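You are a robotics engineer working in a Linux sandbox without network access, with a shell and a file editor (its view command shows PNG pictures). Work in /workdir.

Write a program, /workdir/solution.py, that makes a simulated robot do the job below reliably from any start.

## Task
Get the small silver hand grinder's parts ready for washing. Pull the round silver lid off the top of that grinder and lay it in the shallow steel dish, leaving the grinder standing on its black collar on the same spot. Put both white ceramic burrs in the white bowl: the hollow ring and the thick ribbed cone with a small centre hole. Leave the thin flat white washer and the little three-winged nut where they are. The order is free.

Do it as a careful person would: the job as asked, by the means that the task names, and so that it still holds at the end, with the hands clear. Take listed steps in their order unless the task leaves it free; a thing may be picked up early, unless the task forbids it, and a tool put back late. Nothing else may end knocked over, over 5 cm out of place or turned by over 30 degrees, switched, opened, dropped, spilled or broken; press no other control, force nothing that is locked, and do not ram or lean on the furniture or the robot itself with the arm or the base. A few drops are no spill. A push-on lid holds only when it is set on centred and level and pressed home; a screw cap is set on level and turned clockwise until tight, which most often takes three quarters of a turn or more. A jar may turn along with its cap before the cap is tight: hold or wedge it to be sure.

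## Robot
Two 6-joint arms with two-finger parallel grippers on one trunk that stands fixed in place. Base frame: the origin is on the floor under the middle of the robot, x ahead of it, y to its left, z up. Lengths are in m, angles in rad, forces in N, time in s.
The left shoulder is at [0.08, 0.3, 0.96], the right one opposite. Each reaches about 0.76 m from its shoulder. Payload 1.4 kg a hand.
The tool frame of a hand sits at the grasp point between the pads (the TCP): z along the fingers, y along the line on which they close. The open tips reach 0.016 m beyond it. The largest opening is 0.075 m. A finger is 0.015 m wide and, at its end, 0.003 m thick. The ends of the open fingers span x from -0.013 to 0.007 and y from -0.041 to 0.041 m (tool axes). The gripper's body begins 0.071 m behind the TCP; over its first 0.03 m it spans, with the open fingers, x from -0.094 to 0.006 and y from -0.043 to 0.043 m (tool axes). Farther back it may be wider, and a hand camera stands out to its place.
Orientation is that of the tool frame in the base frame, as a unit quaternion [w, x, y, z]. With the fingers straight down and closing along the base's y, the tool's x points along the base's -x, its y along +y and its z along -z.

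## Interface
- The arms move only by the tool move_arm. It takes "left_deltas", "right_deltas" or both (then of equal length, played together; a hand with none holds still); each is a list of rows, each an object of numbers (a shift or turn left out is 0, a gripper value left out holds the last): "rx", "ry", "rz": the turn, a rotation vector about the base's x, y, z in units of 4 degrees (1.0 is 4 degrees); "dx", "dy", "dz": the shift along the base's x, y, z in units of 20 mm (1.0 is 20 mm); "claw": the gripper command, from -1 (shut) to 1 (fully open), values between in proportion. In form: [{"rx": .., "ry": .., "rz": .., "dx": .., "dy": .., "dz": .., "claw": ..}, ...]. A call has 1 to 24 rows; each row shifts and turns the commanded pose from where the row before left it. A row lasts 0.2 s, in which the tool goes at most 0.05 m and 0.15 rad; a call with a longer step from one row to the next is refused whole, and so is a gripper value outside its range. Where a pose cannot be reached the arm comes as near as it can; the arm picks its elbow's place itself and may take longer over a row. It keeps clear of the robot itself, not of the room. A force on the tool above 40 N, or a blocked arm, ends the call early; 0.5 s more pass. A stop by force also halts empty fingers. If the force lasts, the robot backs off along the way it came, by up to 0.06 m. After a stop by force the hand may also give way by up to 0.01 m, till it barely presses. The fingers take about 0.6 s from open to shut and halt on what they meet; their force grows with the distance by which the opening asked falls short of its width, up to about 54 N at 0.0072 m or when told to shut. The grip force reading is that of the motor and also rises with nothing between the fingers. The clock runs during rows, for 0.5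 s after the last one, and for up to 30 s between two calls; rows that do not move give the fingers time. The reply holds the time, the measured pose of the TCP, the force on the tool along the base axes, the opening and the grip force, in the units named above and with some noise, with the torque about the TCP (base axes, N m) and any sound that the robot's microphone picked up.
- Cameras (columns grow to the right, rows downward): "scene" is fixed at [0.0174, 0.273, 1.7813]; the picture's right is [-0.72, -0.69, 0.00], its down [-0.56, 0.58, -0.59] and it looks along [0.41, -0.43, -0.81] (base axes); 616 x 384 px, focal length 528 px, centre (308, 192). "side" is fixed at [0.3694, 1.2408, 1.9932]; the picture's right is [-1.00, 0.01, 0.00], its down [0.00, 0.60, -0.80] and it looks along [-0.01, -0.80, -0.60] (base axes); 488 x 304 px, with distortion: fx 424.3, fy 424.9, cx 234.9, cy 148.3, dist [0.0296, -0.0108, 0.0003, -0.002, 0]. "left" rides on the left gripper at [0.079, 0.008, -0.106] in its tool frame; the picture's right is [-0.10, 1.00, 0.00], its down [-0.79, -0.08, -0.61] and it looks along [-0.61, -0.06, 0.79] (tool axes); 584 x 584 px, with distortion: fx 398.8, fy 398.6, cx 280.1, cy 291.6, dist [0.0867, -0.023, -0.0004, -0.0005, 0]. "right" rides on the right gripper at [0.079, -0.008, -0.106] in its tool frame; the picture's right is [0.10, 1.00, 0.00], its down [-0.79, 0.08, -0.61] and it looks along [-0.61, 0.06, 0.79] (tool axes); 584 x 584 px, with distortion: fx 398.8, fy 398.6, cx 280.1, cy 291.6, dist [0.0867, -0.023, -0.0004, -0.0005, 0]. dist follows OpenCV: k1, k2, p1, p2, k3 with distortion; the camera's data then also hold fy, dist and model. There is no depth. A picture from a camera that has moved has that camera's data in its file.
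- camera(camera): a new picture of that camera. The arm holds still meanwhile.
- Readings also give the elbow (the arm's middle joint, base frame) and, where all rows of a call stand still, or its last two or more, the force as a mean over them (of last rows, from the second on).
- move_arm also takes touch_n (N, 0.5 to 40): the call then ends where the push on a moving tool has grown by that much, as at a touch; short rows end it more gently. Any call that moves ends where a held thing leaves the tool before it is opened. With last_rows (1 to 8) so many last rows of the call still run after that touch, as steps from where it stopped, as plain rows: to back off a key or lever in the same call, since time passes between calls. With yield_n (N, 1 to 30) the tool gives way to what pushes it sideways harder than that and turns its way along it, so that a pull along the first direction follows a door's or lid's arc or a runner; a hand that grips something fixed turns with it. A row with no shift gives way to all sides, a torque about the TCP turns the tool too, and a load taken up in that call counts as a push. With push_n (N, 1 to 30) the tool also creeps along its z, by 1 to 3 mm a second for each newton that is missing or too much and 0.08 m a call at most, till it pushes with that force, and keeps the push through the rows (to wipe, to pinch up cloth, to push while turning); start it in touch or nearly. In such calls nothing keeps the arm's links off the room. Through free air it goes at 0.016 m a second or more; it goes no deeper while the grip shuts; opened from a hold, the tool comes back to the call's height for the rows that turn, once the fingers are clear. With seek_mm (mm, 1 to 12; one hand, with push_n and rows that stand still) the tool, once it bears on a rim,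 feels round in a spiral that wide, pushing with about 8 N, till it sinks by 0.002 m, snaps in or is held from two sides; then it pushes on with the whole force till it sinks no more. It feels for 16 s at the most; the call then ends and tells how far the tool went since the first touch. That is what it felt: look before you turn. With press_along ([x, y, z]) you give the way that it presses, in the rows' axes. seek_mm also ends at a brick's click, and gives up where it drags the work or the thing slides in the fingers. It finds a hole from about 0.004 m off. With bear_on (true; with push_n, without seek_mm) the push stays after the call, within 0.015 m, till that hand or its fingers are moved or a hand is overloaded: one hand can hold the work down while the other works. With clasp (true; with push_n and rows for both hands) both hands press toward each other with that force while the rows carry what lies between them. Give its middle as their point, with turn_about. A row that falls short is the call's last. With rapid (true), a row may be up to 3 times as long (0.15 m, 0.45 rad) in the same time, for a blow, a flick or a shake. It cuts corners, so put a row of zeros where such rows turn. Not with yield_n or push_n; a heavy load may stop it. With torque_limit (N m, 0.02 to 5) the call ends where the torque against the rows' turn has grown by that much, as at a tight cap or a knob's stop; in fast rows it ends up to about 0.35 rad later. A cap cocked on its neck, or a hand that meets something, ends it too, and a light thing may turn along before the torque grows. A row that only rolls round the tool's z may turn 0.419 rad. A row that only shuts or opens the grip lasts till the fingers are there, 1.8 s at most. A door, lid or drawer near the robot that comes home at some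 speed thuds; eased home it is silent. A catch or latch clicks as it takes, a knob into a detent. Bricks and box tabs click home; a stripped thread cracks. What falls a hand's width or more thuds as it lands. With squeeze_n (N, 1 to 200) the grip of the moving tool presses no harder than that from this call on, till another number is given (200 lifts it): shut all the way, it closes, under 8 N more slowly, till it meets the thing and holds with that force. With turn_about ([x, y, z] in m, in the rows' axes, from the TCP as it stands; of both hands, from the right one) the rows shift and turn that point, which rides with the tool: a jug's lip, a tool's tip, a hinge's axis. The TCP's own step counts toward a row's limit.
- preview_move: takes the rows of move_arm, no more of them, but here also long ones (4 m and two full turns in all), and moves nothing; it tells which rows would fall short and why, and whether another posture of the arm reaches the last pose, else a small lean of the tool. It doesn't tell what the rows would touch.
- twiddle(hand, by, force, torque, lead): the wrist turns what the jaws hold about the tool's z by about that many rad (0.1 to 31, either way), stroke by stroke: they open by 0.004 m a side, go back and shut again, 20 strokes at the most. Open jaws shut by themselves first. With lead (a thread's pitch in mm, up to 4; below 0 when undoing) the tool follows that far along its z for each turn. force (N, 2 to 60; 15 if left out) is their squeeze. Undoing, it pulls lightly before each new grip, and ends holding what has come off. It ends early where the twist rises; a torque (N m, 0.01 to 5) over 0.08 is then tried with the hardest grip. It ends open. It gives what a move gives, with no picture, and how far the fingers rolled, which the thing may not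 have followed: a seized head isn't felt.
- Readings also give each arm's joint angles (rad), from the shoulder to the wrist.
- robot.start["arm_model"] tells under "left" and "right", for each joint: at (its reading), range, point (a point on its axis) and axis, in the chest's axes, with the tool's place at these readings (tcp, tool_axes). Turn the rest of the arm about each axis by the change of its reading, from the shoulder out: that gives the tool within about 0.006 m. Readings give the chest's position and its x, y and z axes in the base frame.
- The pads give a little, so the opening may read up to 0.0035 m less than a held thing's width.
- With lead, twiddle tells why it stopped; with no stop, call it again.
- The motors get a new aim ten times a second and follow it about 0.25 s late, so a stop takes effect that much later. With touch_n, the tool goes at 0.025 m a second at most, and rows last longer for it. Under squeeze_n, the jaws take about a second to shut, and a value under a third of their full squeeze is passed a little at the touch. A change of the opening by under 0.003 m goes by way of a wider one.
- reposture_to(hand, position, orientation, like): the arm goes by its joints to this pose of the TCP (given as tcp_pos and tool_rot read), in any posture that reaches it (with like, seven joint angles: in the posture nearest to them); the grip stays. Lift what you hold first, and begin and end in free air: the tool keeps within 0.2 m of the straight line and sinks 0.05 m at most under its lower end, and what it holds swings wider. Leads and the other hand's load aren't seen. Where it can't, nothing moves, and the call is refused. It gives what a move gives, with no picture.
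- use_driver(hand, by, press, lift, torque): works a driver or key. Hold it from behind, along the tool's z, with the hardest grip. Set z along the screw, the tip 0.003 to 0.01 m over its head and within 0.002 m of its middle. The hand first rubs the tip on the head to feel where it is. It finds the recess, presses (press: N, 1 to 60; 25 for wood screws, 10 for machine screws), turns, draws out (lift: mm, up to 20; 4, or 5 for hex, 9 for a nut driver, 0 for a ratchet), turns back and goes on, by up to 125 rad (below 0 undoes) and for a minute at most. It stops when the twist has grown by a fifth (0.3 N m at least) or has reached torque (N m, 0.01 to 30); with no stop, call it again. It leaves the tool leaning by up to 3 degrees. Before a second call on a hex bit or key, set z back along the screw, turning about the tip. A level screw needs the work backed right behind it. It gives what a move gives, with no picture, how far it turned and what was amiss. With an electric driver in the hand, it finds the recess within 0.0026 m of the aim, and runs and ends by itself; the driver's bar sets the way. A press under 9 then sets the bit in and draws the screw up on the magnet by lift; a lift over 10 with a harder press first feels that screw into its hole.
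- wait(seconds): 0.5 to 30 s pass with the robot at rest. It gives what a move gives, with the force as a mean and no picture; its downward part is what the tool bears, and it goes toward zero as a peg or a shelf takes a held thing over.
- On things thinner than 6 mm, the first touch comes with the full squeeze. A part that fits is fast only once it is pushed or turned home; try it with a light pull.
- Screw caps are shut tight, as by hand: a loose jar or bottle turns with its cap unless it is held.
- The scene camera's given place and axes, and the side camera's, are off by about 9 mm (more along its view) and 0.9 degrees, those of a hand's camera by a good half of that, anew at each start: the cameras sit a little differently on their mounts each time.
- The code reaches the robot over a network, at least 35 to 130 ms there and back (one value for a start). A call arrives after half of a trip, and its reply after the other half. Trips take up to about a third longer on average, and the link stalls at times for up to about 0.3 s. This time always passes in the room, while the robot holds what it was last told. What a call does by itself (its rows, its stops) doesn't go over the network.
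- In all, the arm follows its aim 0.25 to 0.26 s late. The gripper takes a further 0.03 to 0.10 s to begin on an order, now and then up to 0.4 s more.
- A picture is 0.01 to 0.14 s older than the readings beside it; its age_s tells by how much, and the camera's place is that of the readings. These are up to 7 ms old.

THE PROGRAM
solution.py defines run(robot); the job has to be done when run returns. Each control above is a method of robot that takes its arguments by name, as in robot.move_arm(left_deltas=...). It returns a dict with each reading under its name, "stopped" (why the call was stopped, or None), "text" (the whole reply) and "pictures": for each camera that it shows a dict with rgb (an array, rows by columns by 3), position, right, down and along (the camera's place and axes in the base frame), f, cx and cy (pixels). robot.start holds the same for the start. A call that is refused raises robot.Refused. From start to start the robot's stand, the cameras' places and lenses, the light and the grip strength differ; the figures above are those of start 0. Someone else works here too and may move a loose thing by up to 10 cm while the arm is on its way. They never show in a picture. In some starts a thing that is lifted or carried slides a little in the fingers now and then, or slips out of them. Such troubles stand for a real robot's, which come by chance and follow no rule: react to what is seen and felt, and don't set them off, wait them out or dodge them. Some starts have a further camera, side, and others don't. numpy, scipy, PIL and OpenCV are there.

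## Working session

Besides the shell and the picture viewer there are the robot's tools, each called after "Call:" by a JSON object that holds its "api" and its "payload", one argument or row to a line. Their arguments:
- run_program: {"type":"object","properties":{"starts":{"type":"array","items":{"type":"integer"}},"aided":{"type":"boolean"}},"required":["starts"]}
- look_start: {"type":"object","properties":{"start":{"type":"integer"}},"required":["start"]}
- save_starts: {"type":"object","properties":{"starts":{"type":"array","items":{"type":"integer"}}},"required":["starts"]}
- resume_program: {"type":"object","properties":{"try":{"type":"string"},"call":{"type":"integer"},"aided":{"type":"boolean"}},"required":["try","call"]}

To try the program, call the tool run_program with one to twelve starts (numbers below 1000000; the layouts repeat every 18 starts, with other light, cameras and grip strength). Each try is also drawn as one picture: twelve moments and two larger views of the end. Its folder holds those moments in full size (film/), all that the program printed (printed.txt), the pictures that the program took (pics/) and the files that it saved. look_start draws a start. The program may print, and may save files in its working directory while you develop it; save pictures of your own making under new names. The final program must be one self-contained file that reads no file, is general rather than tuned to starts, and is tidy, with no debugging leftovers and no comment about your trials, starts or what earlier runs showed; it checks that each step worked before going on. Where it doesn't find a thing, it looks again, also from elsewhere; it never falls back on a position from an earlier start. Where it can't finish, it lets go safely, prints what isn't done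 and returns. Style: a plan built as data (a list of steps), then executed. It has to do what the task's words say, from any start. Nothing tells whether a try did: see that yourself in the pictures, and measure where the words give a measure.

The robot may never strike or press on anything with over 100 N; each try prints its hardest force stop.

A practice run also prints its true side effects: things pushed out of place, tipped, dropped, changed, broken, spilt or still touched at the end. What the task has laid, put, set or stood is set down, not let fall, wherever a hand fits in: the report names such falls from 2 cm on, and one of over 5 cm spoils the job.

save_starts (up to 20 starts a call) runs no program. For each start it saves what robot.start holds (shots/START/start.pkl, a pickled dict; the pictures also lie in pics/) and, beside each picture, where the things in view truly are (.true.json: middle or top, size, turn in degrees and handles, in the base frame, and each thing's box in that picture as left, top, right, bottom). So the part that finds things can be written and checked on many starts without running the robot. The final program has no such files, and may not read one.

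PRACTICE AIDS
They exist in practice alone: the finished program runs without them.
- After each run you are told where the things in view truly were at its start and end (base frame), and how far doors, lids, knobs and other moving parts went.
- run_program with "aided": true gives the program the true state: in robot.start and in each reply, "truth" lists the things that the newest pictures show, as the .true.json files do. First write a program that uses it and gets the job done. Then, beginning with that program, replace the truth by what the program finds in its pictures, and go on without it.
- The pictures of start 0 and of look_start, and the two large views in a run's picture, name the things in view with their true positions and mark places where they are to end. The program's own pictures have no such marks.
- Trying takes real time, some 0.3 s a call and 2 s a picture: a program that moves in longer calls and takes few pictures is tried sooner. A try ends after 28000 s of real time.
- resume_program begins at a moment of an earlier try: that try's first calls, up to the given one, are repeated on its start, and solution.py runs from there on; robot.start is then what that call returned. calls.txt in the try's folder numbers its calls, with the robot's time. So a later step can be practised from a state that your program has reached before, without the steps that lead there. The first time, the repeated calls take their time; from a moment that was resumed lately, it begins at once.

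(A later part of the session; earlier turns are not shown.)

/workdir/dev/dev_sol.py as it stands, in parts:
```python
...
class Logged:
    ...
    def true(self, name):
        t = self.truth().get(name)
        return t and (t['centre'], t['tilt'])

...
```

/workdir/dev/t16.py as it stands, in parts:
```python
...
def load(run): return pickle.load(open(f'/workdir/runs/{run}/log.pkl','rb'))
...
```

```bash
cd /workdir; sed -n 960,1260p solution.py
```

```text
        if name in self.lost:
            self.lose(name, spots[0])
        return False

    def contains(self, arm, vessel, name):
        """Looks down into a vessel, and tells whether a thing is to be seen in it."""
        spot = self.world[vessel]
        poses = pose_of(spot + UP * 0.11, leaning(np.full(5, heading(arm.outward(spot))), np.arange(20, 41, 5) * DEG))
        self.travel(arm, self.within_reach(arm, poses[np.minimum(arm.slack(poses), 0.008).argmax()]))
        picture = arm.photo()
        fit = self.take_in({arm: picture}, [vessel]).get(vessel)
        return fit and shows_mark(self.masked(arm, picture), fit.foot + 0.019 * fit.axis, fit.axis, MARKS[name])

    def lid_shows(self):
        """Whether the hand that holds the grinder sees the lid on top of it."""
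        picture = self.left.photo()
        self.watch_grinder(picture)
        axis, foot = (np.linalg.inv(pose_of(*self.left.eye.mount)) @ self.loads[self.left][1])[:3, 2:].T
        view = View(picture)
        clear = [view.snap(*LID_EDGE.outline(foot + proud * axis, axis)[:2], 8)[2].mean() for proud in (0, 4 * MM)]
        return max(clear) > 0.55

    def sight_lid(self, guess, span):
        """The pose of the lid on the held grinder. The right hand's error is set so that the lid has the place guessed."""
        arm = self.right
        view = self.masked(arm, arm.photo())
        place, axes = arm.eye.pose(view, arm.error)
        fits = []
        for axis in turn(np.outer([0, -7, 7], [0, 0, DEG])) @ (guess[:3, 2] @ axes):
            fits.append(comb(view, NECK, (guess[:3, 3] - place) @ axes - LID_FOOT * axis, axis, span))
            if fits[-1].score() > 0.7:
                break
        fit = max(fits, key=Sighting.score)
        if fit.score() < 0.5:
            raise Trouble('the lid is not to be seen on the grinder')
        pose = shifted(arm.pose, guess[:3, 3] - place - axes @ (fit.foot + LID_FOOT * fit.axis))
        arm.wait(0.5)
        arm.error = difference(arm.read, pose)
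        return pose_of(guess[:3, 3], turn(cross(UP, axes @ fit.axis)))

    def fit_grinder(self, picture, guesses):
        """The grinder's pose in the left tool's frame, from the guess that a picture bears out. None if it bears out none."""
        view, fits = View(picture), []
        for guess in np.linalg.inv(pose_of(*self.left.eye.mount)) @ guesses:
            fits.append(Sighting(view, HELD_GRINDER, guess[:3, 3], guess[:3, 2]))
            if fits[-1].score() > 0.7:
                break
        fit = max(fits, key=Sighting.score)
        return self.in_hand(fit.match(self.home.sighting), guesses[0]) if fit.score() > 0.45 else None

    def watch_grinder(self, picture):
        """Measures how the grinder sits in the holding hand."""
        slide, swing = grid(np.array([0, -5, 5, -10, 10, -16]) * MM, np.array([0, -7, 7, -14, 14]) * DEG)
        guesses = pose_of(0, turn(np.outer(swing, [0, 1, 0]))) @ self.loads[self.left][1] @ pose_of(np.outer(slide, UP), np.eye(3))
        pose = self.fit_grinder(picture, guesses)
        if pose is not None:
            self.loads[self.left] = 'grinder', pose

    def in_hand(self, fit, guess):
        """A pose in the left tool's frame, shifted and tilted onto a sighting."""
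        place, axes = self.left.eye.mount
        return pose_of(place + axes @ fit.foot, turn(cross(guess[:3, 2], axes @ fit.axis)) @ guess[:3, :3])

    def gauge_grinder(self):
        """The held grinder's shift and tilt from how it stood, measured against the picture that was taken then."""
        arm, home, picture, mount = self.left, self.home, self.left.photo(), pose_of(*self.left.eye.mount)
        guess = difference(np.eye(4), np.linalg.inv(home.camera) @ moved(arm.read, home.error) @ mount)
        camera = home.camera @ moved(np.eye(4), home.backdrop.locate(View(picture), guess))
        arm.error = difference(arm.read, camera @ np.linalg.inv(mount))
        self.watch_grinder(picture)
        return difference(home.pose, self.held_pose(arm))

    # Planning

    def held_pose(self, arm):
        return arm.pose @ self.loads[arm][1]

    def holding(self, poses):
        """The left hand's poses that bring the grinder into the given ones."""
        return poses @ np.linalg.inv(self.loads[self.left][1])

    def load_cloud(self, arm):
        name, pose = self.loads[arm]
        return placed(self.world.shapes[name].solid(np.array([MM, 0, 0]), UP) - [MM, 0, 0], pose)

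    def hand_cloud(self, arm, opening):
        return np.vstack(both_fingers(FINGER_CLOUD, opening) + [self.palms[arm]])

    def room(self, arm, poses, opening, ignore=()):
        """For each pose, the least distance from the hand and its load to the table, the things and the other hand."""
        world, other = self.world, self.arms[arm is self.left]
        points = self.hand_cloud(arm, opening)
        bonus = np.zeros(len(points))
        if arm in self.loads:
            load = self.load_cloud(arm)
            points, bonus = np.vstack([points, load]), np.r_[bonus, np.full(len(load), 4 * MM)]
        points = placed(points, poses)
        room = np.inf if 'table' in ignore else 0.7 * (placed(self.palms[arm], poses)[..., 2].min(1) - TABLE)
        held = {name: self.held_pose(each)[:3, 3] for each, (name, _) in self.loads.items()}
        for name in world.known - set(ignore) - set(self.loads.get(arm, ())[:1]):
            foot = held.get(name, world[name])
            if name in self.inside:
                foot = world[self.inside[name]] + UP * world.shapes[self.inside[name]].wall
            room = np.minimum(room, (world.shapes[name].distance(points - foot) + bonus).min(1))
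        if other.name not in ignore:
            tree = cKDTree(placed(self.hand_cloud(other, other.opening), other.pose))
            room = np.minimum(room, tree.query(points, distance_upper_bound=BERTH)[0].min(1))
        return room

    def way_in(self, arm, poses, opening, ignore=()):
        """The room and the arm's slack on the last stretch to each pose, whichever is less."""
        room = np.full(len(poses), np.inf)
        for back in (0, CLEAR, 0.015, 0.03):
            room = narrowed(room, lambda some: arm.slack(backed(poses[some], back)) + 0.05 * back)
            room = narrowed(room, lambda some: self.room(arm, backed(poses[some], back), opening, ignore) + 0.05 * back)
        return room

    def choose_grip(self, arm, name):
        """A grip on a thing, and its merit. In a tight spot the search is finer and wider, and the grip may be higher."""
        grip, foot = GRIPS[name], self.world[name]
        for widest, step, rises in ((84, 3, [0]), (120, 2, [0, 4 * MM])):
            swing, pitch, rise = grid(np.arange(-widest, widest + 1, 2 * step) * DEG, np.arange(10, 58, step) * DEG, rises)
            poses = gripping(grip, foot + np.outer(rise, UP), heading(arm.outward(foot)) + swing, pitch)
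            costs = 0.004 * np.abs(swing) + 0.012 * np.abs(pitch - 22 * DEG) + 0.4 * rise
            pose, merit = cheapest(poses, costs, lambda poses: self.way_in(arm, poses, grip.width + GAP, [name]), 0.02)
            if merit > 2 * MM:
                break
        return pose, merit

    def choose_release(self, arm, floor):
        """A pose from which the load is let go, as level and as close over a spot as the hand can bring it."""
        swing, pitch, ahead, rise = grid(np.arange(-45, 46, 15) * DEG, np.arange(10, 61, 4) * DEG,
                                         np.arange(0, 13, 4) * MM, np.arange(2, 33, 3) * MM)
        yaw = heading(arm.outward(floor)) + swing
        axes = leaning(yaw, pitch)
        load = self.load_cloud(arm) @ np.swapaxes(axes, 1, 2)
        place = floor - load.mean(1) * [1, 1, 0] + np.c_[ahead * np.cos(yaw), ahead * np.sin(yaw), rise - load[..., 2].min(1)]
        tilt = np.arccos(np.clip(axes[:, 2] @ self.loads[arm][1][:3, 2], -1, 1))
        costs = 0.002 * np.abs(swing) + 0.006 * tilt + 0.1 * ahead + 0.25 * rise
        return cheapest(pose_of(place, axes), costs, lambda poses: self.way_in(arm, poses, loosened(arm.opening)), 0.007)

    def inland(self, spots):
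        """How far spots lie inside the part of the table that has been seen."""
        edges = ConvexHull(np.vstack(self.wood)).equations
        return -(spots[:, :2] @ edges[:, :2].T + edges[:, 2]).max(1)

    def choose_hold(self):
        """A grip on the grinder, and the way from there to a place where the other hand can come from the opposite side
        and still has a free lane to the dish."""
        left, right, grip = self.left, self.right, GRIPS['grinder']
        steps = np.stack(grid(np.arange(-22, 5), np.arange(-12, 13), np.arange(-22, 5)), 1)
        spots, yaws = self.world['grinder'] + steps * [0.01, 0.01, 0], steps[:, 2] * 5 * DEG
        holds, first = gripping(grip, spots, yaws, HOLD_PITCH), np.flatnonzero(~steps[:, :2].any(1))
        inland = np.where(steps[:, :2].any(1), self.inland(spots) - 0.025, np.inf)
        slack = narrowed(np.where(inland > 0, np.inf, 0), lambda some: 0.5 * left.slack(holds[some]))
        self.loads[left] = 'grinder', np.linalg.inv(holds[0]) @ pose_of(spots[0], np.eye(3))
        room = narrowed(np.where(slack > 0, np.inf, 0), lambda some: self.room(left, holds[some], grip.width, ['right', 'table']))
        del self.loads[left]
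        tolls, source = toll(slack) + toll(room) + 0.3 * toll(inland), len(steps)
        a, b = cKDTree(steps).query_pairs(1.8, output_type='ndarray').T
        entries = tolls[first] + toll(self.way_in(left, holds[first], WIDEST, ['grinder', 'right', 'table']))
        prices = np.r_[np.linalg.norm(steps[a] - steps[b], axis=1) * np.maximum(tolls[a], tolls[b]),
                       15 * entries + 8 * np.abs(yaws[first] - heading(left.pose[:3, 2]))]
        graph = coo_matrix((prices, (np.r_[a, first], np.r_[b, np.full(len(first), source)])), (source + 1,) * 2)
        costs, before = dijkstra(graph, False, source, True)
        last, apart, pitch = grid(np.flatnonzero(costs[:-1] < np.inf), np.array([180, 175, 170]) * DEG, np.array([45, 55]) * DEG)
        pulls = gripping(PULL_GRIP, spots[last] + UP * SKIM, yaws[last] + apart, pitch)
        reach = np.where(yaws[last] < -60 * DEG, np.inf, 0)
        for tried in (backed(pulls, CLEAR), shifted(pulls, UP * 0.06)):
            reach = narrowed(reach, lambda some: right.slack(tried[some]))
        lane = self.world['dish'] - np.outer(np.linspace(0, 0.16, 17), right.outward(self.world['dish']))
        blocking = cKDTree(lane).query(spots[last])[0] < 0.085
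        costs = costs[last] + 10 * tolls[last] + 30 * toll(reach) + 50 * (np.pi - apart) + 10 * pitch + 100 * blocking
        if not np.isfinite(costs).any():
            return None
        best = costs.argmin()
        way = [last[best]]
        while before[way[0]] != source:
            way.insert(0, before[way[0]])
        self.way, self.pull = pose_of(spots[way], turn(np.outer(yaws[way], UP))), (yaws[last[best]] + apart[best], pitch[best])
        return holds[way[0]]

    # Moving

    @staticmethod
    def within_reach(arm, pose):
        poses = shifted(pose, np.outer(np.arange(0, -0.25, -0.005), arm.outward(pose[:3, 3])))
        return poses[np.minimum(arm.slack(poses), 0.008).argmax()]

    def lookout(self, arm, goal):
        """A pose behind a goal from which to look at it, raised until the hand can safely arrive there."""
        for rise in np.arange(0, 0.05, 0.005):
            pose = self.within_reach(arm, shifted(backed(goal, HOVER), UP * rise))
            if self.room(arm, pose[None], arm.opening)[0] > 0.9 * BERTH:
                break
        return pose

    def rest(self, arm):
        side = 1 if arm is self.left else -1
        return pose_of([0.36, 0.23 * side, 1.12], leaning(-30 * DEG * side, 28 * DEG))

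    def travel(self, arm, goal):
        """Goes to a pose, over the things if they are in the way."""
        start, options = arm.pose, []
        for rise in np.arange(0, 0.2, 0.02):
            top = min(start[2, 3], goal[2, 3]) + rise
            corners = [self.within_reach(arm, shifted(pose, UP * (top - pose[2, 3]))) for pose in (start, goal) if top > pose[2, 3]]
            way = track([start, *corners, goal], 0.012)
            room, count = self.room(arm, way, arm.opening), np.arange(len(way))
            wanted = np.minimum(np.minimum(min(room[0], 0.02) + 0.002 * count, room[-1] + 0.002 * count[::-1]), BERTH)
            slack = arm.slack(way)
            lack = np.max(wanted - room) if slack.min() > min(slack[0], 0) - 3 * MM else np.inf
            options.append((max(lack, 2 * MM), rise, room[2:].min(initial=room[-1]) - min(room[0] - 2 * MM, 0), corners))
            if lack <= 2 * MM:
                break
        lack, rise, least, corners = min(options)
        if lack > 0.012 or least <= 0:
            raise NoWay(f'there is no free way for the {arm.name} arm')
        arm.move(*corners, goal, stride=0.02 if arm in self.loads else 0.03)

    def close_in(self, arm, pose, back):
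        """Goes slowly to a pose that is so far back from a goal, and enters the last stretch along the fingers."""
        if not back:
            return arm.move(pose, stride=0.004)
        entry = backed(pose, CLEAR - back)
        if np.linalg.norm(difference(arm.pose, entry)[:2]) > 0.05:
            self.travel(arm, entry)
        arm.move(entry, pose, stride=0.008)

    @staticmethod
    def settle(arm, goal, play, push=0.03):
        """Creeps to a goal against the joints' friction, and gives up where an aim so far beyond it does not help."""
        easy = arm.lead - arm.drag
        for _ in range(10):
            if misfit(arm.pose, goal, play) < 1 and min(play) < 2 * MM:
                arm.wait(0.7)
            if misfit(arm.pose, goal, play) < 1:
                break
            if np.linalg.norm((arm.lead - easy)[:3]) > push:
                arm.nudge(easy - arm.lead)
                break
            miss = difference(arm.pose, goal)
            arm.nudge(miss * min(0.8, 0.004 / np.linalg.norm(miss[:3])))
        return misfit(arm.pose, goal, play) < 2

    def approach(self, arm, name, choose, opening, play):
        """Brings the hand to a pose at a thing, looking on the way and choosing anew where the thing has moved."""
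        goal = None
        for _ in range(5):
            goal, spot = choose() if goal is None else goal, self.world[name].copy()
            if goal is None:
                raise NoWay(f'the {arm.name} hand cannot get at the {name}')
            self.travel(arm, self.lookout(arm, goal))
            if opening and abs(arm.opening - opening) > 3 * MM:
                arm.claw(opening)
            seen = self.look(arm, name)
            if name not in seen:
                self.travel(arm, self.rest(arm))
                if not self.seek(name):
                    raise Trouble(f'the {name} is not to be seen')
                goal = None
                continue
            first, goal, spot = goal, choose(), self.world[name].copy()
            if goal is None or np.linalg.norm(difference(first, goal) * np.repeat([1, 0.1], 3)) > 0.025:
                continue
            for back in (NEAR, 0):
                there = backed(shifted(goal, self.world[name] - spot), back)
                self.close_in(arm, there, back)
                if not self.settle(arm, there, np.maximum(play, 0.15 * back), 0.017 if arm in self.loads and not back else 0.03):
                    break
                if not back:
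                    return
                seen = self.look(arm, name)
                if np.linalg.norm(self.world[name] - spot) > 0.012 or (opening and name not in seen):
                    break
            self.withdraw(arm, HOVER - back)
            goal = None
        raise Trouble(f'the {arm.name} hand does not come to rest at the {name}')

    def reach_lid(self, grip, opening):
        """Brings the right hand to a grip on the lid of the held grinder, by what its camera shows. Gives the lid's pose."""
        arm, play = self.right, np.array([1.5, 2, 0.8]) * MM
        seat = pose_of(placed(UP[None] * LID_FOOT, self.held_pose(self.left))[0], np.eye(3))
        if self.room(arm, (seat @ grip)[None], opening, ['grinder'])[0] <= 0:
            raise NoWay('the right hand cannot get at the lid')
        self.travel(arm, self.lookout(arm, seat @ grip))
        arm.claw(opening)
        for back, span in ((NEAR, 0.024), (0, 0.012), (0, 0.006), (0, 0.006), (0, 0.006)):
            seat = self.sight_lid(seat, span)
            there = backed(seat @ grip, back)
            if misfit(arm.pose, there, play) < 1.5:
                return seat
            if misfit(arm.pose, there, play) > 4:
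                self.close_in(arm, there, back)
            self.settle(arm, there, np.maximum(play, 0.15 * back))
        raise Trouble('the right hand does not come to rest at the lid')

    def withdraw(self, arm, distance=HOVER):
        """Backs out along the fingers."""
        straight = backed(arm.pose, distance - HOVER + CLEAR)
        arm.move(straight, self.within_reach(arm, backed(straight, HOVER - CLEAR)), stride=0.01)
```

```bash
cd /workdir; sed -n 1260,1549p solution.py
```

```text
        arm.move(straight, self.within_reach(arm, backed(straight, HOVER - CLEAR)), stride=0.01)

    def grasp(self, arm, name, grip, pose):
        """Shuts the fingers on a thing that has the given pose in the tool frame."""
        opening = arm.opening
        arm.claw(0, squeeze_n=grip.squeeze)
        if not (0.01 if name in self.world.fallen else grip.width - 0.005) < arm.opening < grip.width + 0.002:
            arm.claw(opening)
            self.withdraw(arm)
            raise Trouble(f'the {name} is not between the fingers')
        self.loads[arm] = name, shifted(pose, [0, -pose[1, 3], 0])

    def release(self, arm, opening):
        name = self.loads[arm][0]
        self.world.put(name, self.held_pose(arm)[:3, 3], (0.004, 0.004, 0.002))
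        del self.loads[arm]
        arm.claw(opening)

    def stow(self, arm):
        """Takes an empty hand out of the way, unless it is so already."""
        if arm not in self.loads and np.linalg.norm(difference(arm.pose, self.rest(arm))[:3]) > 0.04:
            if self.room(arm, arm.pose[None], arm.opening)[0] < 0.02 or arm.pose[2, 3] < TABLE + 0.05:
                self.withdraw(arm)
            self.travel(arm, self.rest(arm))
            arm.claw(WIDEST)
            self.look(arm)

    def carry(self, way):
        """Takes the grinder along a way, upright and just clear of the table."""
        arm = self.left
        for part in np.split(way, np.arange(1, len(way), 5)):
            poses = self.holding(shifted(part, UP * SKIM))
            arm.move(*poses, stride=0.008)
            self.settle(arm, poses[-1], np.array([5, 5, 3]) * MM)
            self.watch_grinder(arm.photo())

    def pick(self, name, vessel):
        """Takes up a thing with the hand that gets at it best and also reaches its vessel."""
        def merit(arm):
            spot = self.world[vessel] + UP * 0.02
            reach = arm.slack(pose_of(spot, leaning(np.full(5, heading(arm.outward(spot))), np.arange(10, 51, 10) * DEG))).max()
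            return self.choose_grip(arm, name)[1] - (reach < 0)

        arm, grip = max(self.free_arms(self.world[name]), key=merit), GRIPS[name]
        self.stow(self.arms[arm is self.left])
        self.approach(arm, name, lambda: self.choose_grip(arm, name)[0], grip.width + GAP, np.array([2, 2.5, 1.5]) * MM)
        self.grasp(arm, name, grip, np.linalg.inv(arm.pose) @ pose_of(self.world[name], np.eye(3)))
        arm.move(shifted(arm.pose, UP * 0.012), stride=0.008)
        self.withdraw(arm, HOVER - 0.01)
        return arm

    def set_down(self, arm):
        """Puts a load that cannot go where it belongs on the nearest free spot of the table."""
        spots = self.held_pose(arm)[:3, 3] * [1, 1, 0] + np.stack(grid(*[np.arange(-0.2, 0.21, 0.04)] * 2, TABLE), 1)
        free = np.min([self.world.shapes[name].distance(spots - self.world[name]) for name in self.world.known - {self.loads[arm][0]}], 0)
        for spot in sorted(spots[(free > 0.05) & (self.inland(spots) > 0.04)], key=lambda spot: np.linalg.norm(spot - arm.pose[:3, 3])):
            goal = self.choose_release(arm, spot)[0]
            if goal is not None:
                self.travel(arm, self.lookout(arm, goal))
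                self.look(arm)
                self.close_in(arm, backed(goal, NEAR), NEAR)
                self.close_in(arm, goal, 0)
                self.release(arm, loosened(arm.opening))
                return self.withdraw(arm)

    def lay(self, arm, vessel):
        name, floor = self.loads[arm][0], UP * self.world.shapes[vessel].wall
        self.approach(arm, vessel, lambda: self.choose_release(arm, self.world[vessel] + floor)[0], None, np.array([3, 3, 4]) * MM)
        self.release(arm, loosened(arm.opening))
        self.inside[name] = vessel
        self.withdraw(arm)

    # Steps

    def survey(self):
        """Each hand finds its camera's mount from its own fingers, and looks over the table's near edge and then across it."""
        near, needed = {}, {'bowl', 'grinder', 'dish', 'ring', 'cone', 'cup'}
        for arm in self.arms:
            steep, views, openings = leaning(0, 12 * DEG), [], []
            arm.move(pose_of(np.r_[arm.pose[:2, 3], 1.05], steep), pose_of(np.r_[self.rest(arm)[:2, 3], 1.06], steep))
            for opening in (0.038, WIDEST):
                arm.claw(opening)
                near[arm] = arm.photo()
                views.append(View(near[arm]))
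                openings.append(arm.opening)
            arm.eye.calibrate(views, openings)
            arm.move(self.rest(arm))
        for pictures in ({arm: arm.photo() for arm in self.arms}, near):
            self.take_in(pictures, (needed | {'washer'}) - self.world.known)
            self.wood += [self.world.wood(arm.eye, self.masked(arm, picture)) for arm, picture in pictures.items()]
        for name in sorted(needed - self.world.known):
            self.seek(name)

    def put_away(self, name, vessel):
        if name in self.lost:
            over = np.linalg.norm(self.world[name] - self.world[vessel]) < 0.09
            arm = self.free_arms(self.world[vessel])[0]
            landed = over and self.contains(arm, vessel, name)
            self.stow(arm)
            self.world.fallen.add(name)
            if landed or not self.seek(name) and over:
                self.world.known.add(name)
                self.inside[name] = vessel
                self.lost.discard(name)
                self.unsure |= set() if landed else {name}
                return
        for each in (name, vessel):
            if each not in self.world.known and not self.seek(each):
                raise Trouble(f'the {each} is not to be seen')
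        arm = self.holder(name) or self.pick(name, vessel)
        self.lay(arm, vessel)
        if not self.contains(arm, vessel, name):
            self.lose(name, self.world[self.inside.pop(name)])
            raise Trouble(f'the {name} is not to be seen in the {vessel}')

    def hold_grinder(self):
        arm, grip = self.left, GRIPS['grinder']
        self.stow(self.right)
        if 'grinder' not in self.world.known and not self.seek('grinder'):
            raise Trouble('the grinder is not to be seen')
        self.approach(arm, 'grinder', self.choose_hold, WIDEST, np.array([1.5, 1.5, 2.5]) * MM)
        picture = arm.photo()
        fit = self.take_in({arm: picture}, ['grinder']).get('grinder')
        if not fit or np.linalg.norm(self.world['grinder'] - self.way[0][:3, 3]) > 0.012:
            raise Trouble('the grinder is not between the fingers')
        fit, view = Sighting(View(picture), HELD_GRINDER, fit.foot, fit.axis), self.masked(arm, picture)
        for part in both_fingers(FINGER, grip.width) + both_fingers(FINGER, 0.06):
            view.hide(arm.eye.from_tool(part))
        view.hide(SHAPES['grinder'].solid(fit.foot, fit.axis), 10)
        self.way = shifted(self.way, self.world['grinder'] - self.way[0][:3, 3])
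        pose = self.in_hand(fit, np.linalg.inv(arm.pose) @ self.way[0])
        hand = self.way[0] @ np.linalg.inv(pose)
        error = difference(arm.read, hand)
        self.grasp(arm, 'grinder', grip, pose)
        self.home = Home(self.way[0], fit, Backdrop(view, fit.foot, fit.axis), hand @ pose_of(*arm.eye.mount), error, arm.lead)
        self.away = True

    def pull_lid(self):
        holder, arm, opening = self.left, self.right, PULL_GRIP.width + GAP

        def parted():
            return (np.linalg.inv(self.held_pose(holder)) @ self.held_pose(arm))[2, 3]

        self.carry(self.way[self.progress():])
        if 'lid' in self.lost and not self.lid_shows():
            return self.uncover()
        self.lost.discard('lid')
        seat = self.reach_lid(gripping(PULL_GRIP, UP * (self.higher - LID_FOOT), *self.pull), opening)
        self.grasp(arm, 'lid', PULL_GRIP, np.linalg.inv(arm.pose) @ seat)
        seated, lead, level = parted(), arm.lead, {each: each.pose for each in self.arms}
        for _ in range(20):
            for each, rise in ((holder, 0), (arm, 0.006)):
                each.nudge(np.r_[UP * rise, 0.8 * difference(each.pose, level[each])[3:]])
            if parted() - seated > 0.016:
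                break
        else:
            arm.nudge(lead - arm.lead)
        arm.wait(1)
        if parted() - seated < 0.013:
            self.higher = min(self.higher + MM, 2 * MM)
            arm.move(level[arm], stride=0.004)
            del self.loads[arm]
            arm.claw(opening)
            raise Trouble('the lid does not come off')
        arm.move(shifted(level[arm], UP * max(arm.pose[2, 3] - level[arm][2, 3], holder.pose[2, 3] - level[holder][2, 3] + 0.025)), stride=0.008)
        self.withdraw(arm, HOVER - 0.01)
        holder.move(level[holder], stride=0.004)
        self.uncover()

    def uncover(self):
        self.lid_on, self.world.shapes['grinder'] = False, OPEN_GRINDER
        if self.holder('lid'):
            self.world.known.add('lid')
        elif 'lid' not in self.lost:
            self.lose('lid', self.held_pose(self.left)[:3, 3])

    def progress(self):
        """How far the grinder is along its way."""
        return np.linalg.norm(difference(self.way, self.held_pose(self.left)) * np.repeat([1, 0.1], 3), axis=1).argmin()

    def return_grinder(self):
        self.stow(self.right)
        self.carry(self.way[self.progress()::-1])
        self.away = False

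    def stand_grinder(self):
        """The grinder balances on the tip of its shaft: it is let go only when it is plumb, the table bears it,
        and the arm's joints are as relaxed as before they took its weight, so that the hand does not spring away."""
        arm, home = self.left, self.home
        self.gauge_grinder()
        for tries in range(12):
            goal = self.holding(home.pose)
            arm.move(goal, stride=0.003)
            for _ in range(8):
                miss = difference(self.held_pose(arm), home.pose)
                if np.linalg.norm(miss[3:5]) < 0.4 * DEG and miss[2] > -1.5 * MM:
                    break
                arm.nudge(0.7 * difference(arm.pose, goal))
            arm.nudge(home.lead - arm.lead)
            arm.wait(0.7)
            miss = self.gauge_grinder()
            if np.linalg.norm(miss[3:5]) < (0.6 + 0.08 * tries) * DEG and miss[2] < (0.8 + 0.15 * tries) * MM:
                break
        upright = self.loads[arm][1]
        self.let_go()
        self.catch(upright)
        self.withdraw(arm)
        seen = self.look(arm, 'grinder')
        self.stow(arm)
        if ('grinder' in seen or self.seek('grinder')) and np.linalg.norm(self.world['grinder'] - home.pose[:3, 3]) < 0.02:
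            self.unsure.remove('grinder')

    def let_go(self):
        """Parting fingers may take the grinder aside with them, so they first open by too little for it to tip over."""
        arm = self.left
        self.unsure.add('grinder')
        self.release(arm, arm.opening + 4 * MM)
        arm.wait(1)
        arm.claw(WIDEST)
        arm.wait(1.5)

    def catch(self, upright):
        """Grips the grinder again if it has come to lean against a finger."""
        leans = pose_of(0, turn(np.stack(grid([0, 9, -9], [0, -6], 0), 1) * DEG))
        pose = self.fit_grinder(self.left.photo(), upright @ leans)
        aside, ahead, _ = np.zeros(3) if pose is None else angle(upright[:3, :3].T @ pose[:3, :3])
        if np.hypot(aside, ahead) > 3.5 * DEG and -10 * DEG < ahead < 3 * DEG:
            self.grasp(self.left, 'grinder', GRIPS['grinder'], upright @ pose_of(0, turn([0, ahead, 0])))
            raise Trouble('the grinder did not stay upright')

    def recover(self):
        """Lets what was stopped come to rest, and takes the empty hands out of the way."""
        self.left.wait(1.5)
        for arm in self.arms:
            self.stow(arm)

    def give_up(self):
        for arm, (name, _) in list(self.loads.items()):
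            if name != 'grinder':
                self.set_down(arm)
                self.stow(arm)

    def finish(self):
        if self.holder('grinder'):
            arm = self.left
            arm.move(shifted(arm.pose, UP * (self.home.pose[2, 3] - self.held_pose(arm)[2, 3])), stride=0.003)
            self.let_go()
        for arm in self.arms:
            self.stow(arm)


Step = namedtuple('Step', 'words due action')
PLAN = [
    Step('find the things', lambda job: not job.wood, Job.survey),
    Step('put the ring burr in the bowl', lambda job: 'ring' not in job.inside, lambda job: job.put_away('ring', 'bowl')),
    Step('put the cone burr in the bowl', lambda job: 'cone' not in job.inside, lambda job: job.put_away('cone', 'bowl')),
    Step('hold the grinder', lambda job: job.lid_on and not job.holder('grinder'), Job.hold_grinder),
    Step('pull the lid off', lambda job: job.lid_on and job.holder('grinder'), Job.pull_lid),
    Step('lay the lid in the dish', lambda job: job.holder('lid') or not (job.lid_on or job.loads or 'lid' in job.inside),
         lambda job: job.put_away('lid', 'dish')),
    Step('bring the grinder back', lambda job: job.holder('grinder') and job.away, Job.return_grinder),
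    Step('stand the grinder on its spot', lambda job: job.holder('grinder') and not job.away, Job.stand_grinder),
]
ROUNDS, ATTEMPTS = 3, 2


def run(robot):
    def attempt(action):
        try:
            action(job)
            return True
        except (Trouble, robot.Refused, np.linalg.LinAlgError, QhullError) as trouble:
            print(f'Trouble: {trouble}.')
            return False

    job = Job(robot)
    for step in PLAN * ROUNDS:
        for _ in range(ATTEMPTS):
            if not step.due(job) or attempt(step.action):
                break
            any(attempt(Job.recover) for _ in range(3))
        else:
            attempt(Job.give_up)
    attempt(Job.finish)
    for step in PLAN:
        if step.due(job):
            print(f'Not done: {step.words}.')
    for name in sorted(job.unsure):
        print(f'Not confirmed: that the {name} is where it belongs.')
```

```bash
cd /workdir; ls runs | tail -5; ls runs/$(ls runs | tail -1); cat dev/ld.py; cat dev/logger.py; cat dev/build.py; cat dev/s2.sh; ls dev
```

```text
053_start208
053_start209
053_start210
053_start211
053_start212
calls.txt
film
film.png
pics
printed.txt
solution.py
import sys,types,pickle
src=open('/workdir/dev/dev_sol.py').read()
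M=types.ModuleType('sol'); sys.modules['sol']=M
exec(compile(src,'solution.py','exec'),M.__dict__)
class Dummy:
    def __getattr__(self,k): return lambda *a,**k: None
M.LOG=Dummy(); M.print=lambda *a,**k: None
def snap(run,call):
    return M._Loader(open(f'/workdir/runs/{run}/snap_{call}.pkl','rb')).load()[0]


import pickle, time, traceback, glob
np.set_printoptions(precision=4, suppress=True, linewidth=220)
TRUE_NAMES = {'ring burr': 'ring', 'cone burr': 'cone', 'cupping bowl': 'bowl', 'parts dish': 'dish', 'small coffee grinder': 'grinder',
              'catch cup': 'cup', 'click washer': 'washer', 'small grinder lid': 'lid'}


def _named():
    named = {k: v for k, v in globals().items() if isinstance(v, (type, Shape)) and not k.startswith('_')}
    named.update({'shape ' + k: v for k, v in SHAPES.items()})
    named['LOG'] = LOG
    return named


class _Saver(pickle.Pickler):
    def persistent_id(self, obj):
        return self.ids.get(id(obj))


class _Loader(pickle.Unpickler):
    def persistent_load(self, key):
        return _named()[key]


class Logged:
    def __init__(self, robot):
        self.robot, self.start, self.Refused, self.log = robot, robot.start, robot.Refused, [('start', {}, robot.start)]
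        self.notes, self.t0, self.file = [], time.process_time(), open('trace.txt', 'w')

    def __getattr__(self, name):
        def call(**kw):
            reply = (name == 'move_arm' and self.drop(kw)) or getattr(self.robot, name)(**kw)
            self.log.append((name, kw, reply))
            return reply
        return call

    def drop(self, kw):
        # drop.txt: lines of "thing, which long move with it, share of that move"
        keys = ('dx', 'dy', 'dz', 'rx', 'ry', 'rz')
        for arm, (name, _) in getattr(self, 'the_job', self).__dict__.get('loads', {}).items():
            rows, key = kw.get(arm.name + '_deltas', []), arm.name + '_deltas'
            for d in self.drops:
                if d[0] == name:
                    if sum(np.linalg.norm([r.get(k, 0) for k in keys[:3]]) for r in rows) > (0.4 if name == 'grinder' else 1.5):
                        d[1] = int(d[1]) - 1
                    if d[1] == 0:
                        self.drops.remove(d)
                        m = min(max(int(len(rows) * float(d[2])), 2), 16)
                        rows = [dict(r) for r in rows[:m]]
                        rows[m - 2]['claw'] = float(2 * (arm.opening + 0.008) / WIDEST - 1)
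                        reply = self.robot.move_arm(**{key: rows + [{'dz': 0.0}] * 3 + [{'claw': -1.0}] + [{'dz': 0.0}] * 4})
                        aim, scale = arm.aim, np.repeat([0.02, 4 * DEG], 3)
                        for r in rows:
                            aim = moved(aim, np.array([r.get(k, 0) for k in keys]) * scale)
                        arm.note(reply)
                        self.robot.move_arm(**{key: [dict(zip(keys, (difference(aim, arm.read) / scale).tolist()))]})
                        self.say('DROPPED', name, 'at', reply[arm.name + '_tcp_pos'])
                        return dict(reply, stopped='dropped')
                    break

    def lean(self, job):
        for d in self.drops:
            if d[0] == 'lean':
                self.drops.remove(d)
                arm = job.left
                p0, aim0 = arm.pose, arm.aim
                way = p0[:3, 1] * (-1 if d[2] < 0.7 else 1)
                for _ in range(14):
                    if (arm.pose[:3, 3] - p0[:3, 3]) @ way > 0.0055: break
                    arm.nudge(np.r_[way * 0.002 - 0.0004 * unit(p0[:3, 2] * [1, 1, 0]), 0, 0, 0])
                arm.claw(WIDEST)
                arm.nudge(difference(arm.aim, aim0))
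                self.say('DROPPED lean', fmt(difference(p0, arm.pose)), self.true('grinder'))
                break

    def truth(self):
        return {v: t for t in self.log[-1][2].get('truth', []) for k, v in TRUE_NAMES.items() if t['name'].endswith(k)}

    def true(self, name):
        t = self.truth().get(name)
        return t and (t['centre'], t['tilt'])

    def say(self, *a, **k):
        _print(f'{len(self.log) - 1:3d}', *a, file=self.file, flush=True)

    def skips(self, words):
        if self.skip_to == words:
            self.skip_to = None
        return self.skip_to

    def step(self, job, words):
        self.say('STEP', words, 'T%.0f' % max(r[2].get('time_s', 0) for r in self.log))
        with open(f'snap_{len(self.log) - 1}.pkl', 'wb') as file:
            saver = _Saver(file)
            saver.ids = {id(v): k for k, v in _named().items()}
            saver.dump((job, words))

    def job(self):
        self.skip_to = None
        self.drops = [l.split() for l in open('/workdir/dev/drop.txt').read().split('\n') if l.strip()]
        rng = np.random.default_rng(int(self.start['pictures']['left']['rgb'].sum()) if 'left' in self.start['pictures'] else 0)
        for d in self.drops:
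            if '-' in d[1]: d[1] = rng.integers(int(d[1][0]), int(d[1][2]) + 1)
            if d[2] == 'r': d[2] = rng.uniform(0.2, 1)
        if self.start.get('time_s') == 0:
            self.the_job = Job(self)
            return self.the_job
        run, call = open('/workdir/dev/resume.txt').read().split()
        job, self.skip_to = _Loader(open(f'/workdir/runs/{run}/snap_{call}.pkl', 'rb')).load()
        self.log = [('old', {}, {})] * int(call) + self.log
        self.the_job = job
        return job

    def looked(self, job, arm, view, seen):
        T, W = self.truth(), job.world
        def err(n):
            return ' (%.0f %.0f)' % tuple((W[n][:2] - T[n]['centre'][:2]) * 1e3) if n in T else ''
        self.say('look', arm.name[0], ' '.join('%.1f' % v for v in W[arm.name] * np.repeat([1e3, 1 / DEG], 3)), '|',
                 ' '.join(f"{n[:4]} {f.note[0]:.2f}/{f.note[1]:.0f}{'*' if f.note[2] else ''}{err(n)}" for n, f in seen.items()), 't%.0f' % (time.process_time() - self.t0))
        self.notes.append(dict(i=len(self.log) - 1, arm=arm.name, error=W[arm.name].copy(), mount=arm.eye.mount, told=arm.eye.told, opening=arm.opening,
                               loads={a.name: l for a, l in job.loads.items()}, inside=dict(job.inside), things={n: W[n].copy() for n in W.known},
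                               fits={n: (f.foot, f.axis, f.cov, f.note) for n, f in seen.items()}))

    def moved(self, arm):
        self.say('   move', arm.name[0], ' '.join('%.1f' % v for v in arm.last), 'F', arm.force, 'w', arm.opening)


_run, _print = run, print


def run(robot):
    global LOG, print
    robot = LOG = Logged(robot)
    print = LOG.say
    try:
        _run(robot)
    except SystemExit:
        pass
    except Exception:
        print(traceback.format_exc())
        _print(traceback.format_exc()[-300:])
    finally:
        pickle.dump(robot.log, open('log.pkl', 'wb'))
        pickle.dump(robot.notes, open('notes.pkl', 'wb'))
import sys,re
final='--final' in sys.argv
parts=[a for a in sys.argv[1:] if not a.startswith('--')]
out=[]
for p in parts:
    for line in open('/workdir/dev/'+p+'.py').read().split('\n'):
        if re.match(r'from p\d_\w+ import',line): continue
        if final and line.rstrip().endswith('#DEV'): continue
        if not final and line=='    job = Job(robot)': line='    job = LOG.job()'
        out.append(line)
s=re.sub(r'\n{4,}','\n\n\n','\n'.join(out)).rstrip()+'\n'
open('/workdir/solution.py','w').write(s)
compile(s,'solution.py','exec')
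print(len(s.split('\n')),'lines')
#!/bin/bash
cd /workdir/dev
./sum.sh $1 "$2" 62 | sed 's/ *[0-9]* find things|//; s/[0-9]* contains [a-z]*| *//g; s/bring grinder back/back/; s/stand grinder on its spot/stand/; s/lay lid in dish/lay/; s/hold grinder/hold/g; s/pull lid off/pull/g' | tr '\n' ' ' | sed 's/== /\n/g'; echo
cd ../runs; for r in $1*; do grep " look " $r/trace.txt | grep -o "\(^ *[0-9]* look .\)\|\(cup\|bowl\|dish\|grin\) [0-9./*]* ([-0-9 ]*)" | awk -v r=$r '{gsub(/[()]/,"")} $2=="look"{c=$1;next} {if ($3*$3+$4*$4>400) s=s" "c":"$1" "$2"("$3","$4")"} END{if(s) print r, substr(s,1,150)}'; done
a1.py
a2.py
a3.py
a4.py
a5.py
a6.py
args.txt
bad_cone.pkl
bad_ring.pkl
base.py
build.py
contains.pkl
data.py
dev_sol.py
dev_solution_043.py
drop.txt
e80.py
e81.py
ed.py
exp_cage.py
exp_many.py
exp_rel.py
exp_rock.py
exp_see.py
final_044.py
final_053.py
fingerfit.py
fits.pkl
g1.py
g2.py
g3.py
g4.py
gfits.pkl
kin.py
ld.py
logger.py
m0.png
m1.png
m2.png
montage.py
mounts.pkl
o1.txt
o2.txt
objfit.py
old
old19_p4.py
old22_p1.py
old22_p2.py
old22_p4.py
old23_p4.py
old24_p1.py
old24_p2.py
old24_p3.py
old24_p4.py
old2_p4.py
old30_p1.py
old30_p4.py
old31_p4.py
old32_p1_vision.py
old32_p2_world.py
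old32_p3_arm.py
old32_p4_job.py
old33_p1_vision.py
old33_p2_world.py
old33_p3_arm.py
old33_p4_job.py
old34_p4.py
old3_p4.py
old_p3.py
old_p4.py
p1_vision.py
p2_world.py
p3_arm.py
p4_job.py
poses.pkl
pulls.pkl
refit.py
rep.sh
resume.txt
s2.sh
sheet.py
show.py
sol_keep.py
sum.sh
t1.py
t1.txt
t10.py
t11.py
t12.py
t13.py
t14.py
t15.py
t16.py
t17.py
t18.py
t19.py
t2.py
t20.py
t21.py
t22.py
t23.py
t24.py
t25.py
t26.py
t27.py
t28.py
t29.py
t3.py
t30.py
t31.py
t32.py
t33.py
t34.py
t35.py
t36.py
t37.py
t38.py
t39.py
t4.py
t40.py
t41.py
t42.py
t43.py
t44.py
t45.py
t46.py
t47.py
t48.py
t49.py
t5.py
t50.py
t51.py
t52.py
t53.py
t6.py
t60.py
t61.py
t62.py
t63.py
t64.py
t65.py
t66.py
t7.py
t70.py
t71.py
t72.py
t73.py
t8.py
t9.py
tests.py
tri.py
vis0.py
x1.py
x2.py
x3.py
x4.py
x5.py
x6.py
x7.py
x8.py
x9.py
z.png
z_cone.png
z_lid.png
z_ring.png
```

View /workdir/runs/053_start211/film.png

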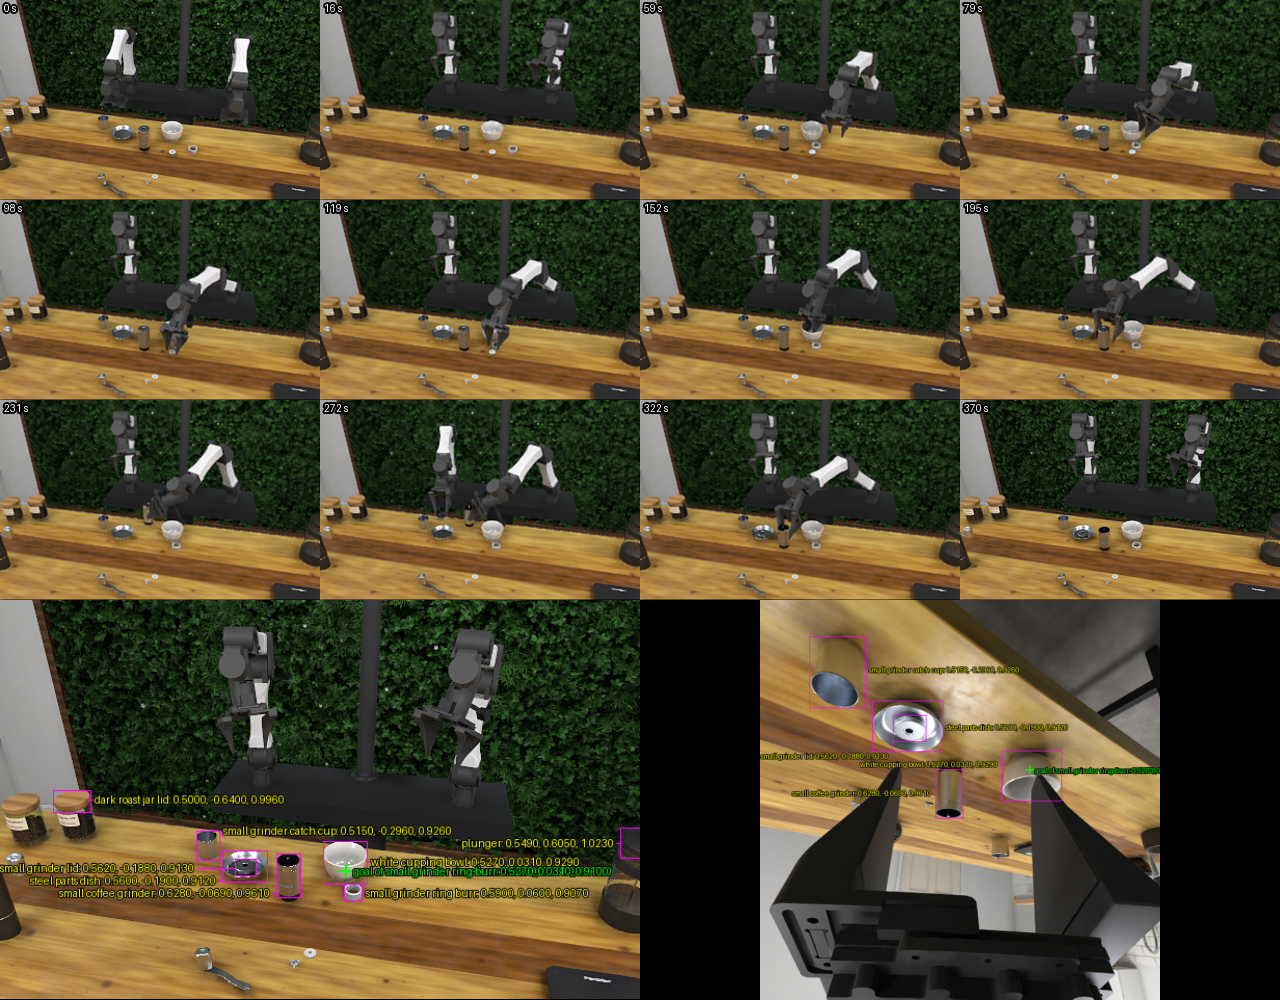

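```bash
cd /workdir; cat runs/053_start211/printed.txt; ls runs/053_start211/pics | head -20; cat dev/t73.py; echo; cat dev/t72.py; ls -t dev | head -12; ls shots | wc -l; python3 -c "
import json,glob
f=sorted(glob.glob('shots/0/pics/*scene.true.json'))
print(f)
for t in json.load(open(f[0])):
    print(t if not isinstance(t,dict) else {k:t[k] for k in t if k!='box'})
"
```

```text
Trouble: the left hand cannot get at the ring.
Trouble: the left hand cannot get at the ring.
Trouble: the left hand cannot get at the ring.
Trouble: the left hand cannot get at the ring.
Trouble: the left hand cannot get at the ring.
Trouble: the left hand cannot get at the ring.
Not done: put the ring burr in the bowl.
000_left.json
000_left.png
000_right.json
000_right.png
000_scene.json
000_scene.png
000_side.json
000_side.png
003_left.json
003_left.png
006_left.json
006_left.png
011_right.json
011_right.png
013_right.json
013_right.png
016_left.json
016_left.png
017_right.json
017_right.png
from ld import *
import numpy as np, pickle
job=snap('042_start62',76); W=job.world; MM,DEG=M.MM,M.DEG
base={'grinder':(0.63,-0.07),'cone':(0.64,0.05),'ring':(0.60,0.13),'bowl':(0.53,0.03),'dish':(0.56,-0.19),'cup':(0.515,-0.296),'washer':(0.775,0.008)}
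for a in job.arms: a.error=np.zeros(6)
for name in ('ring','cone'):
  job.inside={('cone' if name=='ring' else 'ring'):'bowl'}
  for dx,p in pickle.load(open(f'bad_{name}.pkl','rb'))+[(0,np.array([.59,.06,.9]))]*(name=='ring'):
    if p[0]>0.7: continue
    for k,v in base.items(): W.x[W.slots[k]]=(v[0]+dx,v[1],0.9)
    W.x[W.slots[name]]=p; b=W['bowl'].copy(); row=''
    for a in (135,180,225):
        W.x[W.slots['bowl']]=b+0.035*np.array([np.cos(a*DEG),np.sin(a*DEG),0])
        best=-1
        for arm in job.arms:
            g,m=job.choose_grip(arm,name)
            if g is not None: best=max(best,job.way_in(arm,g[None],M.GRIPS[name].width+M.GAP,[name])[0]*1e3)
        row+='%3.0f'%best
    print(name[0],dx,'(%.0f,%.0f)'%tuple(p[:2]*1e3),row,end=' | ',flush=True)

import glob,pickle,numpy as np,os
seen={}
for d in sorted(glob.glob('/workdir/runs/0[2-5]*_start*')):
    s=d.split('start')[1]
    if s in seen or not os.path.exists(d+'/trace.txt') or 'DROPPED' in open(d+'/trace.txt').read().replace('DROPPED lean',''): continue
    try: L=pickle.load(open(d+'/log.pkl','rb'))
    except Exception: continue
    if L[0][0]!='start' or 'truth' not in L[0][2] or len(L)<60: continue
    first={}; out=''
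    for n,kw,r in L:
        for t in r.get('truth',[]):
            k=t['name'][-9:-5] if t['name'].endswith('burr') else None
            if not k: continue
            c=np.array(t['centre'])
            if k not in first: first[k]=c
            elif first[k] is not None and c[2]>0.9115: first[k]=None
            elif first[k] is not None and np.linalg.norm(c-first[k])>0.03:
                out+=' %s(%.0f,%.0f)>(%.0f,%.0f)'%(k,*first[k][:2]*1e3,*c[:2]*1e3); first[k]=None
    seen[s]=out
print(len(seen),'starts;',' ;'.join(sorted(o for o in seen.values() if o)))
o2.txt
o1.txt
t73.py
t72.py
bad_cone.pkl
bad_ring.pkl
t71.py
ld.py
dev_sol.py
final_053.py
p4_job.py
drop.txt
18
['shots/0/pics/000_scene.true.json']
time_s
things
```

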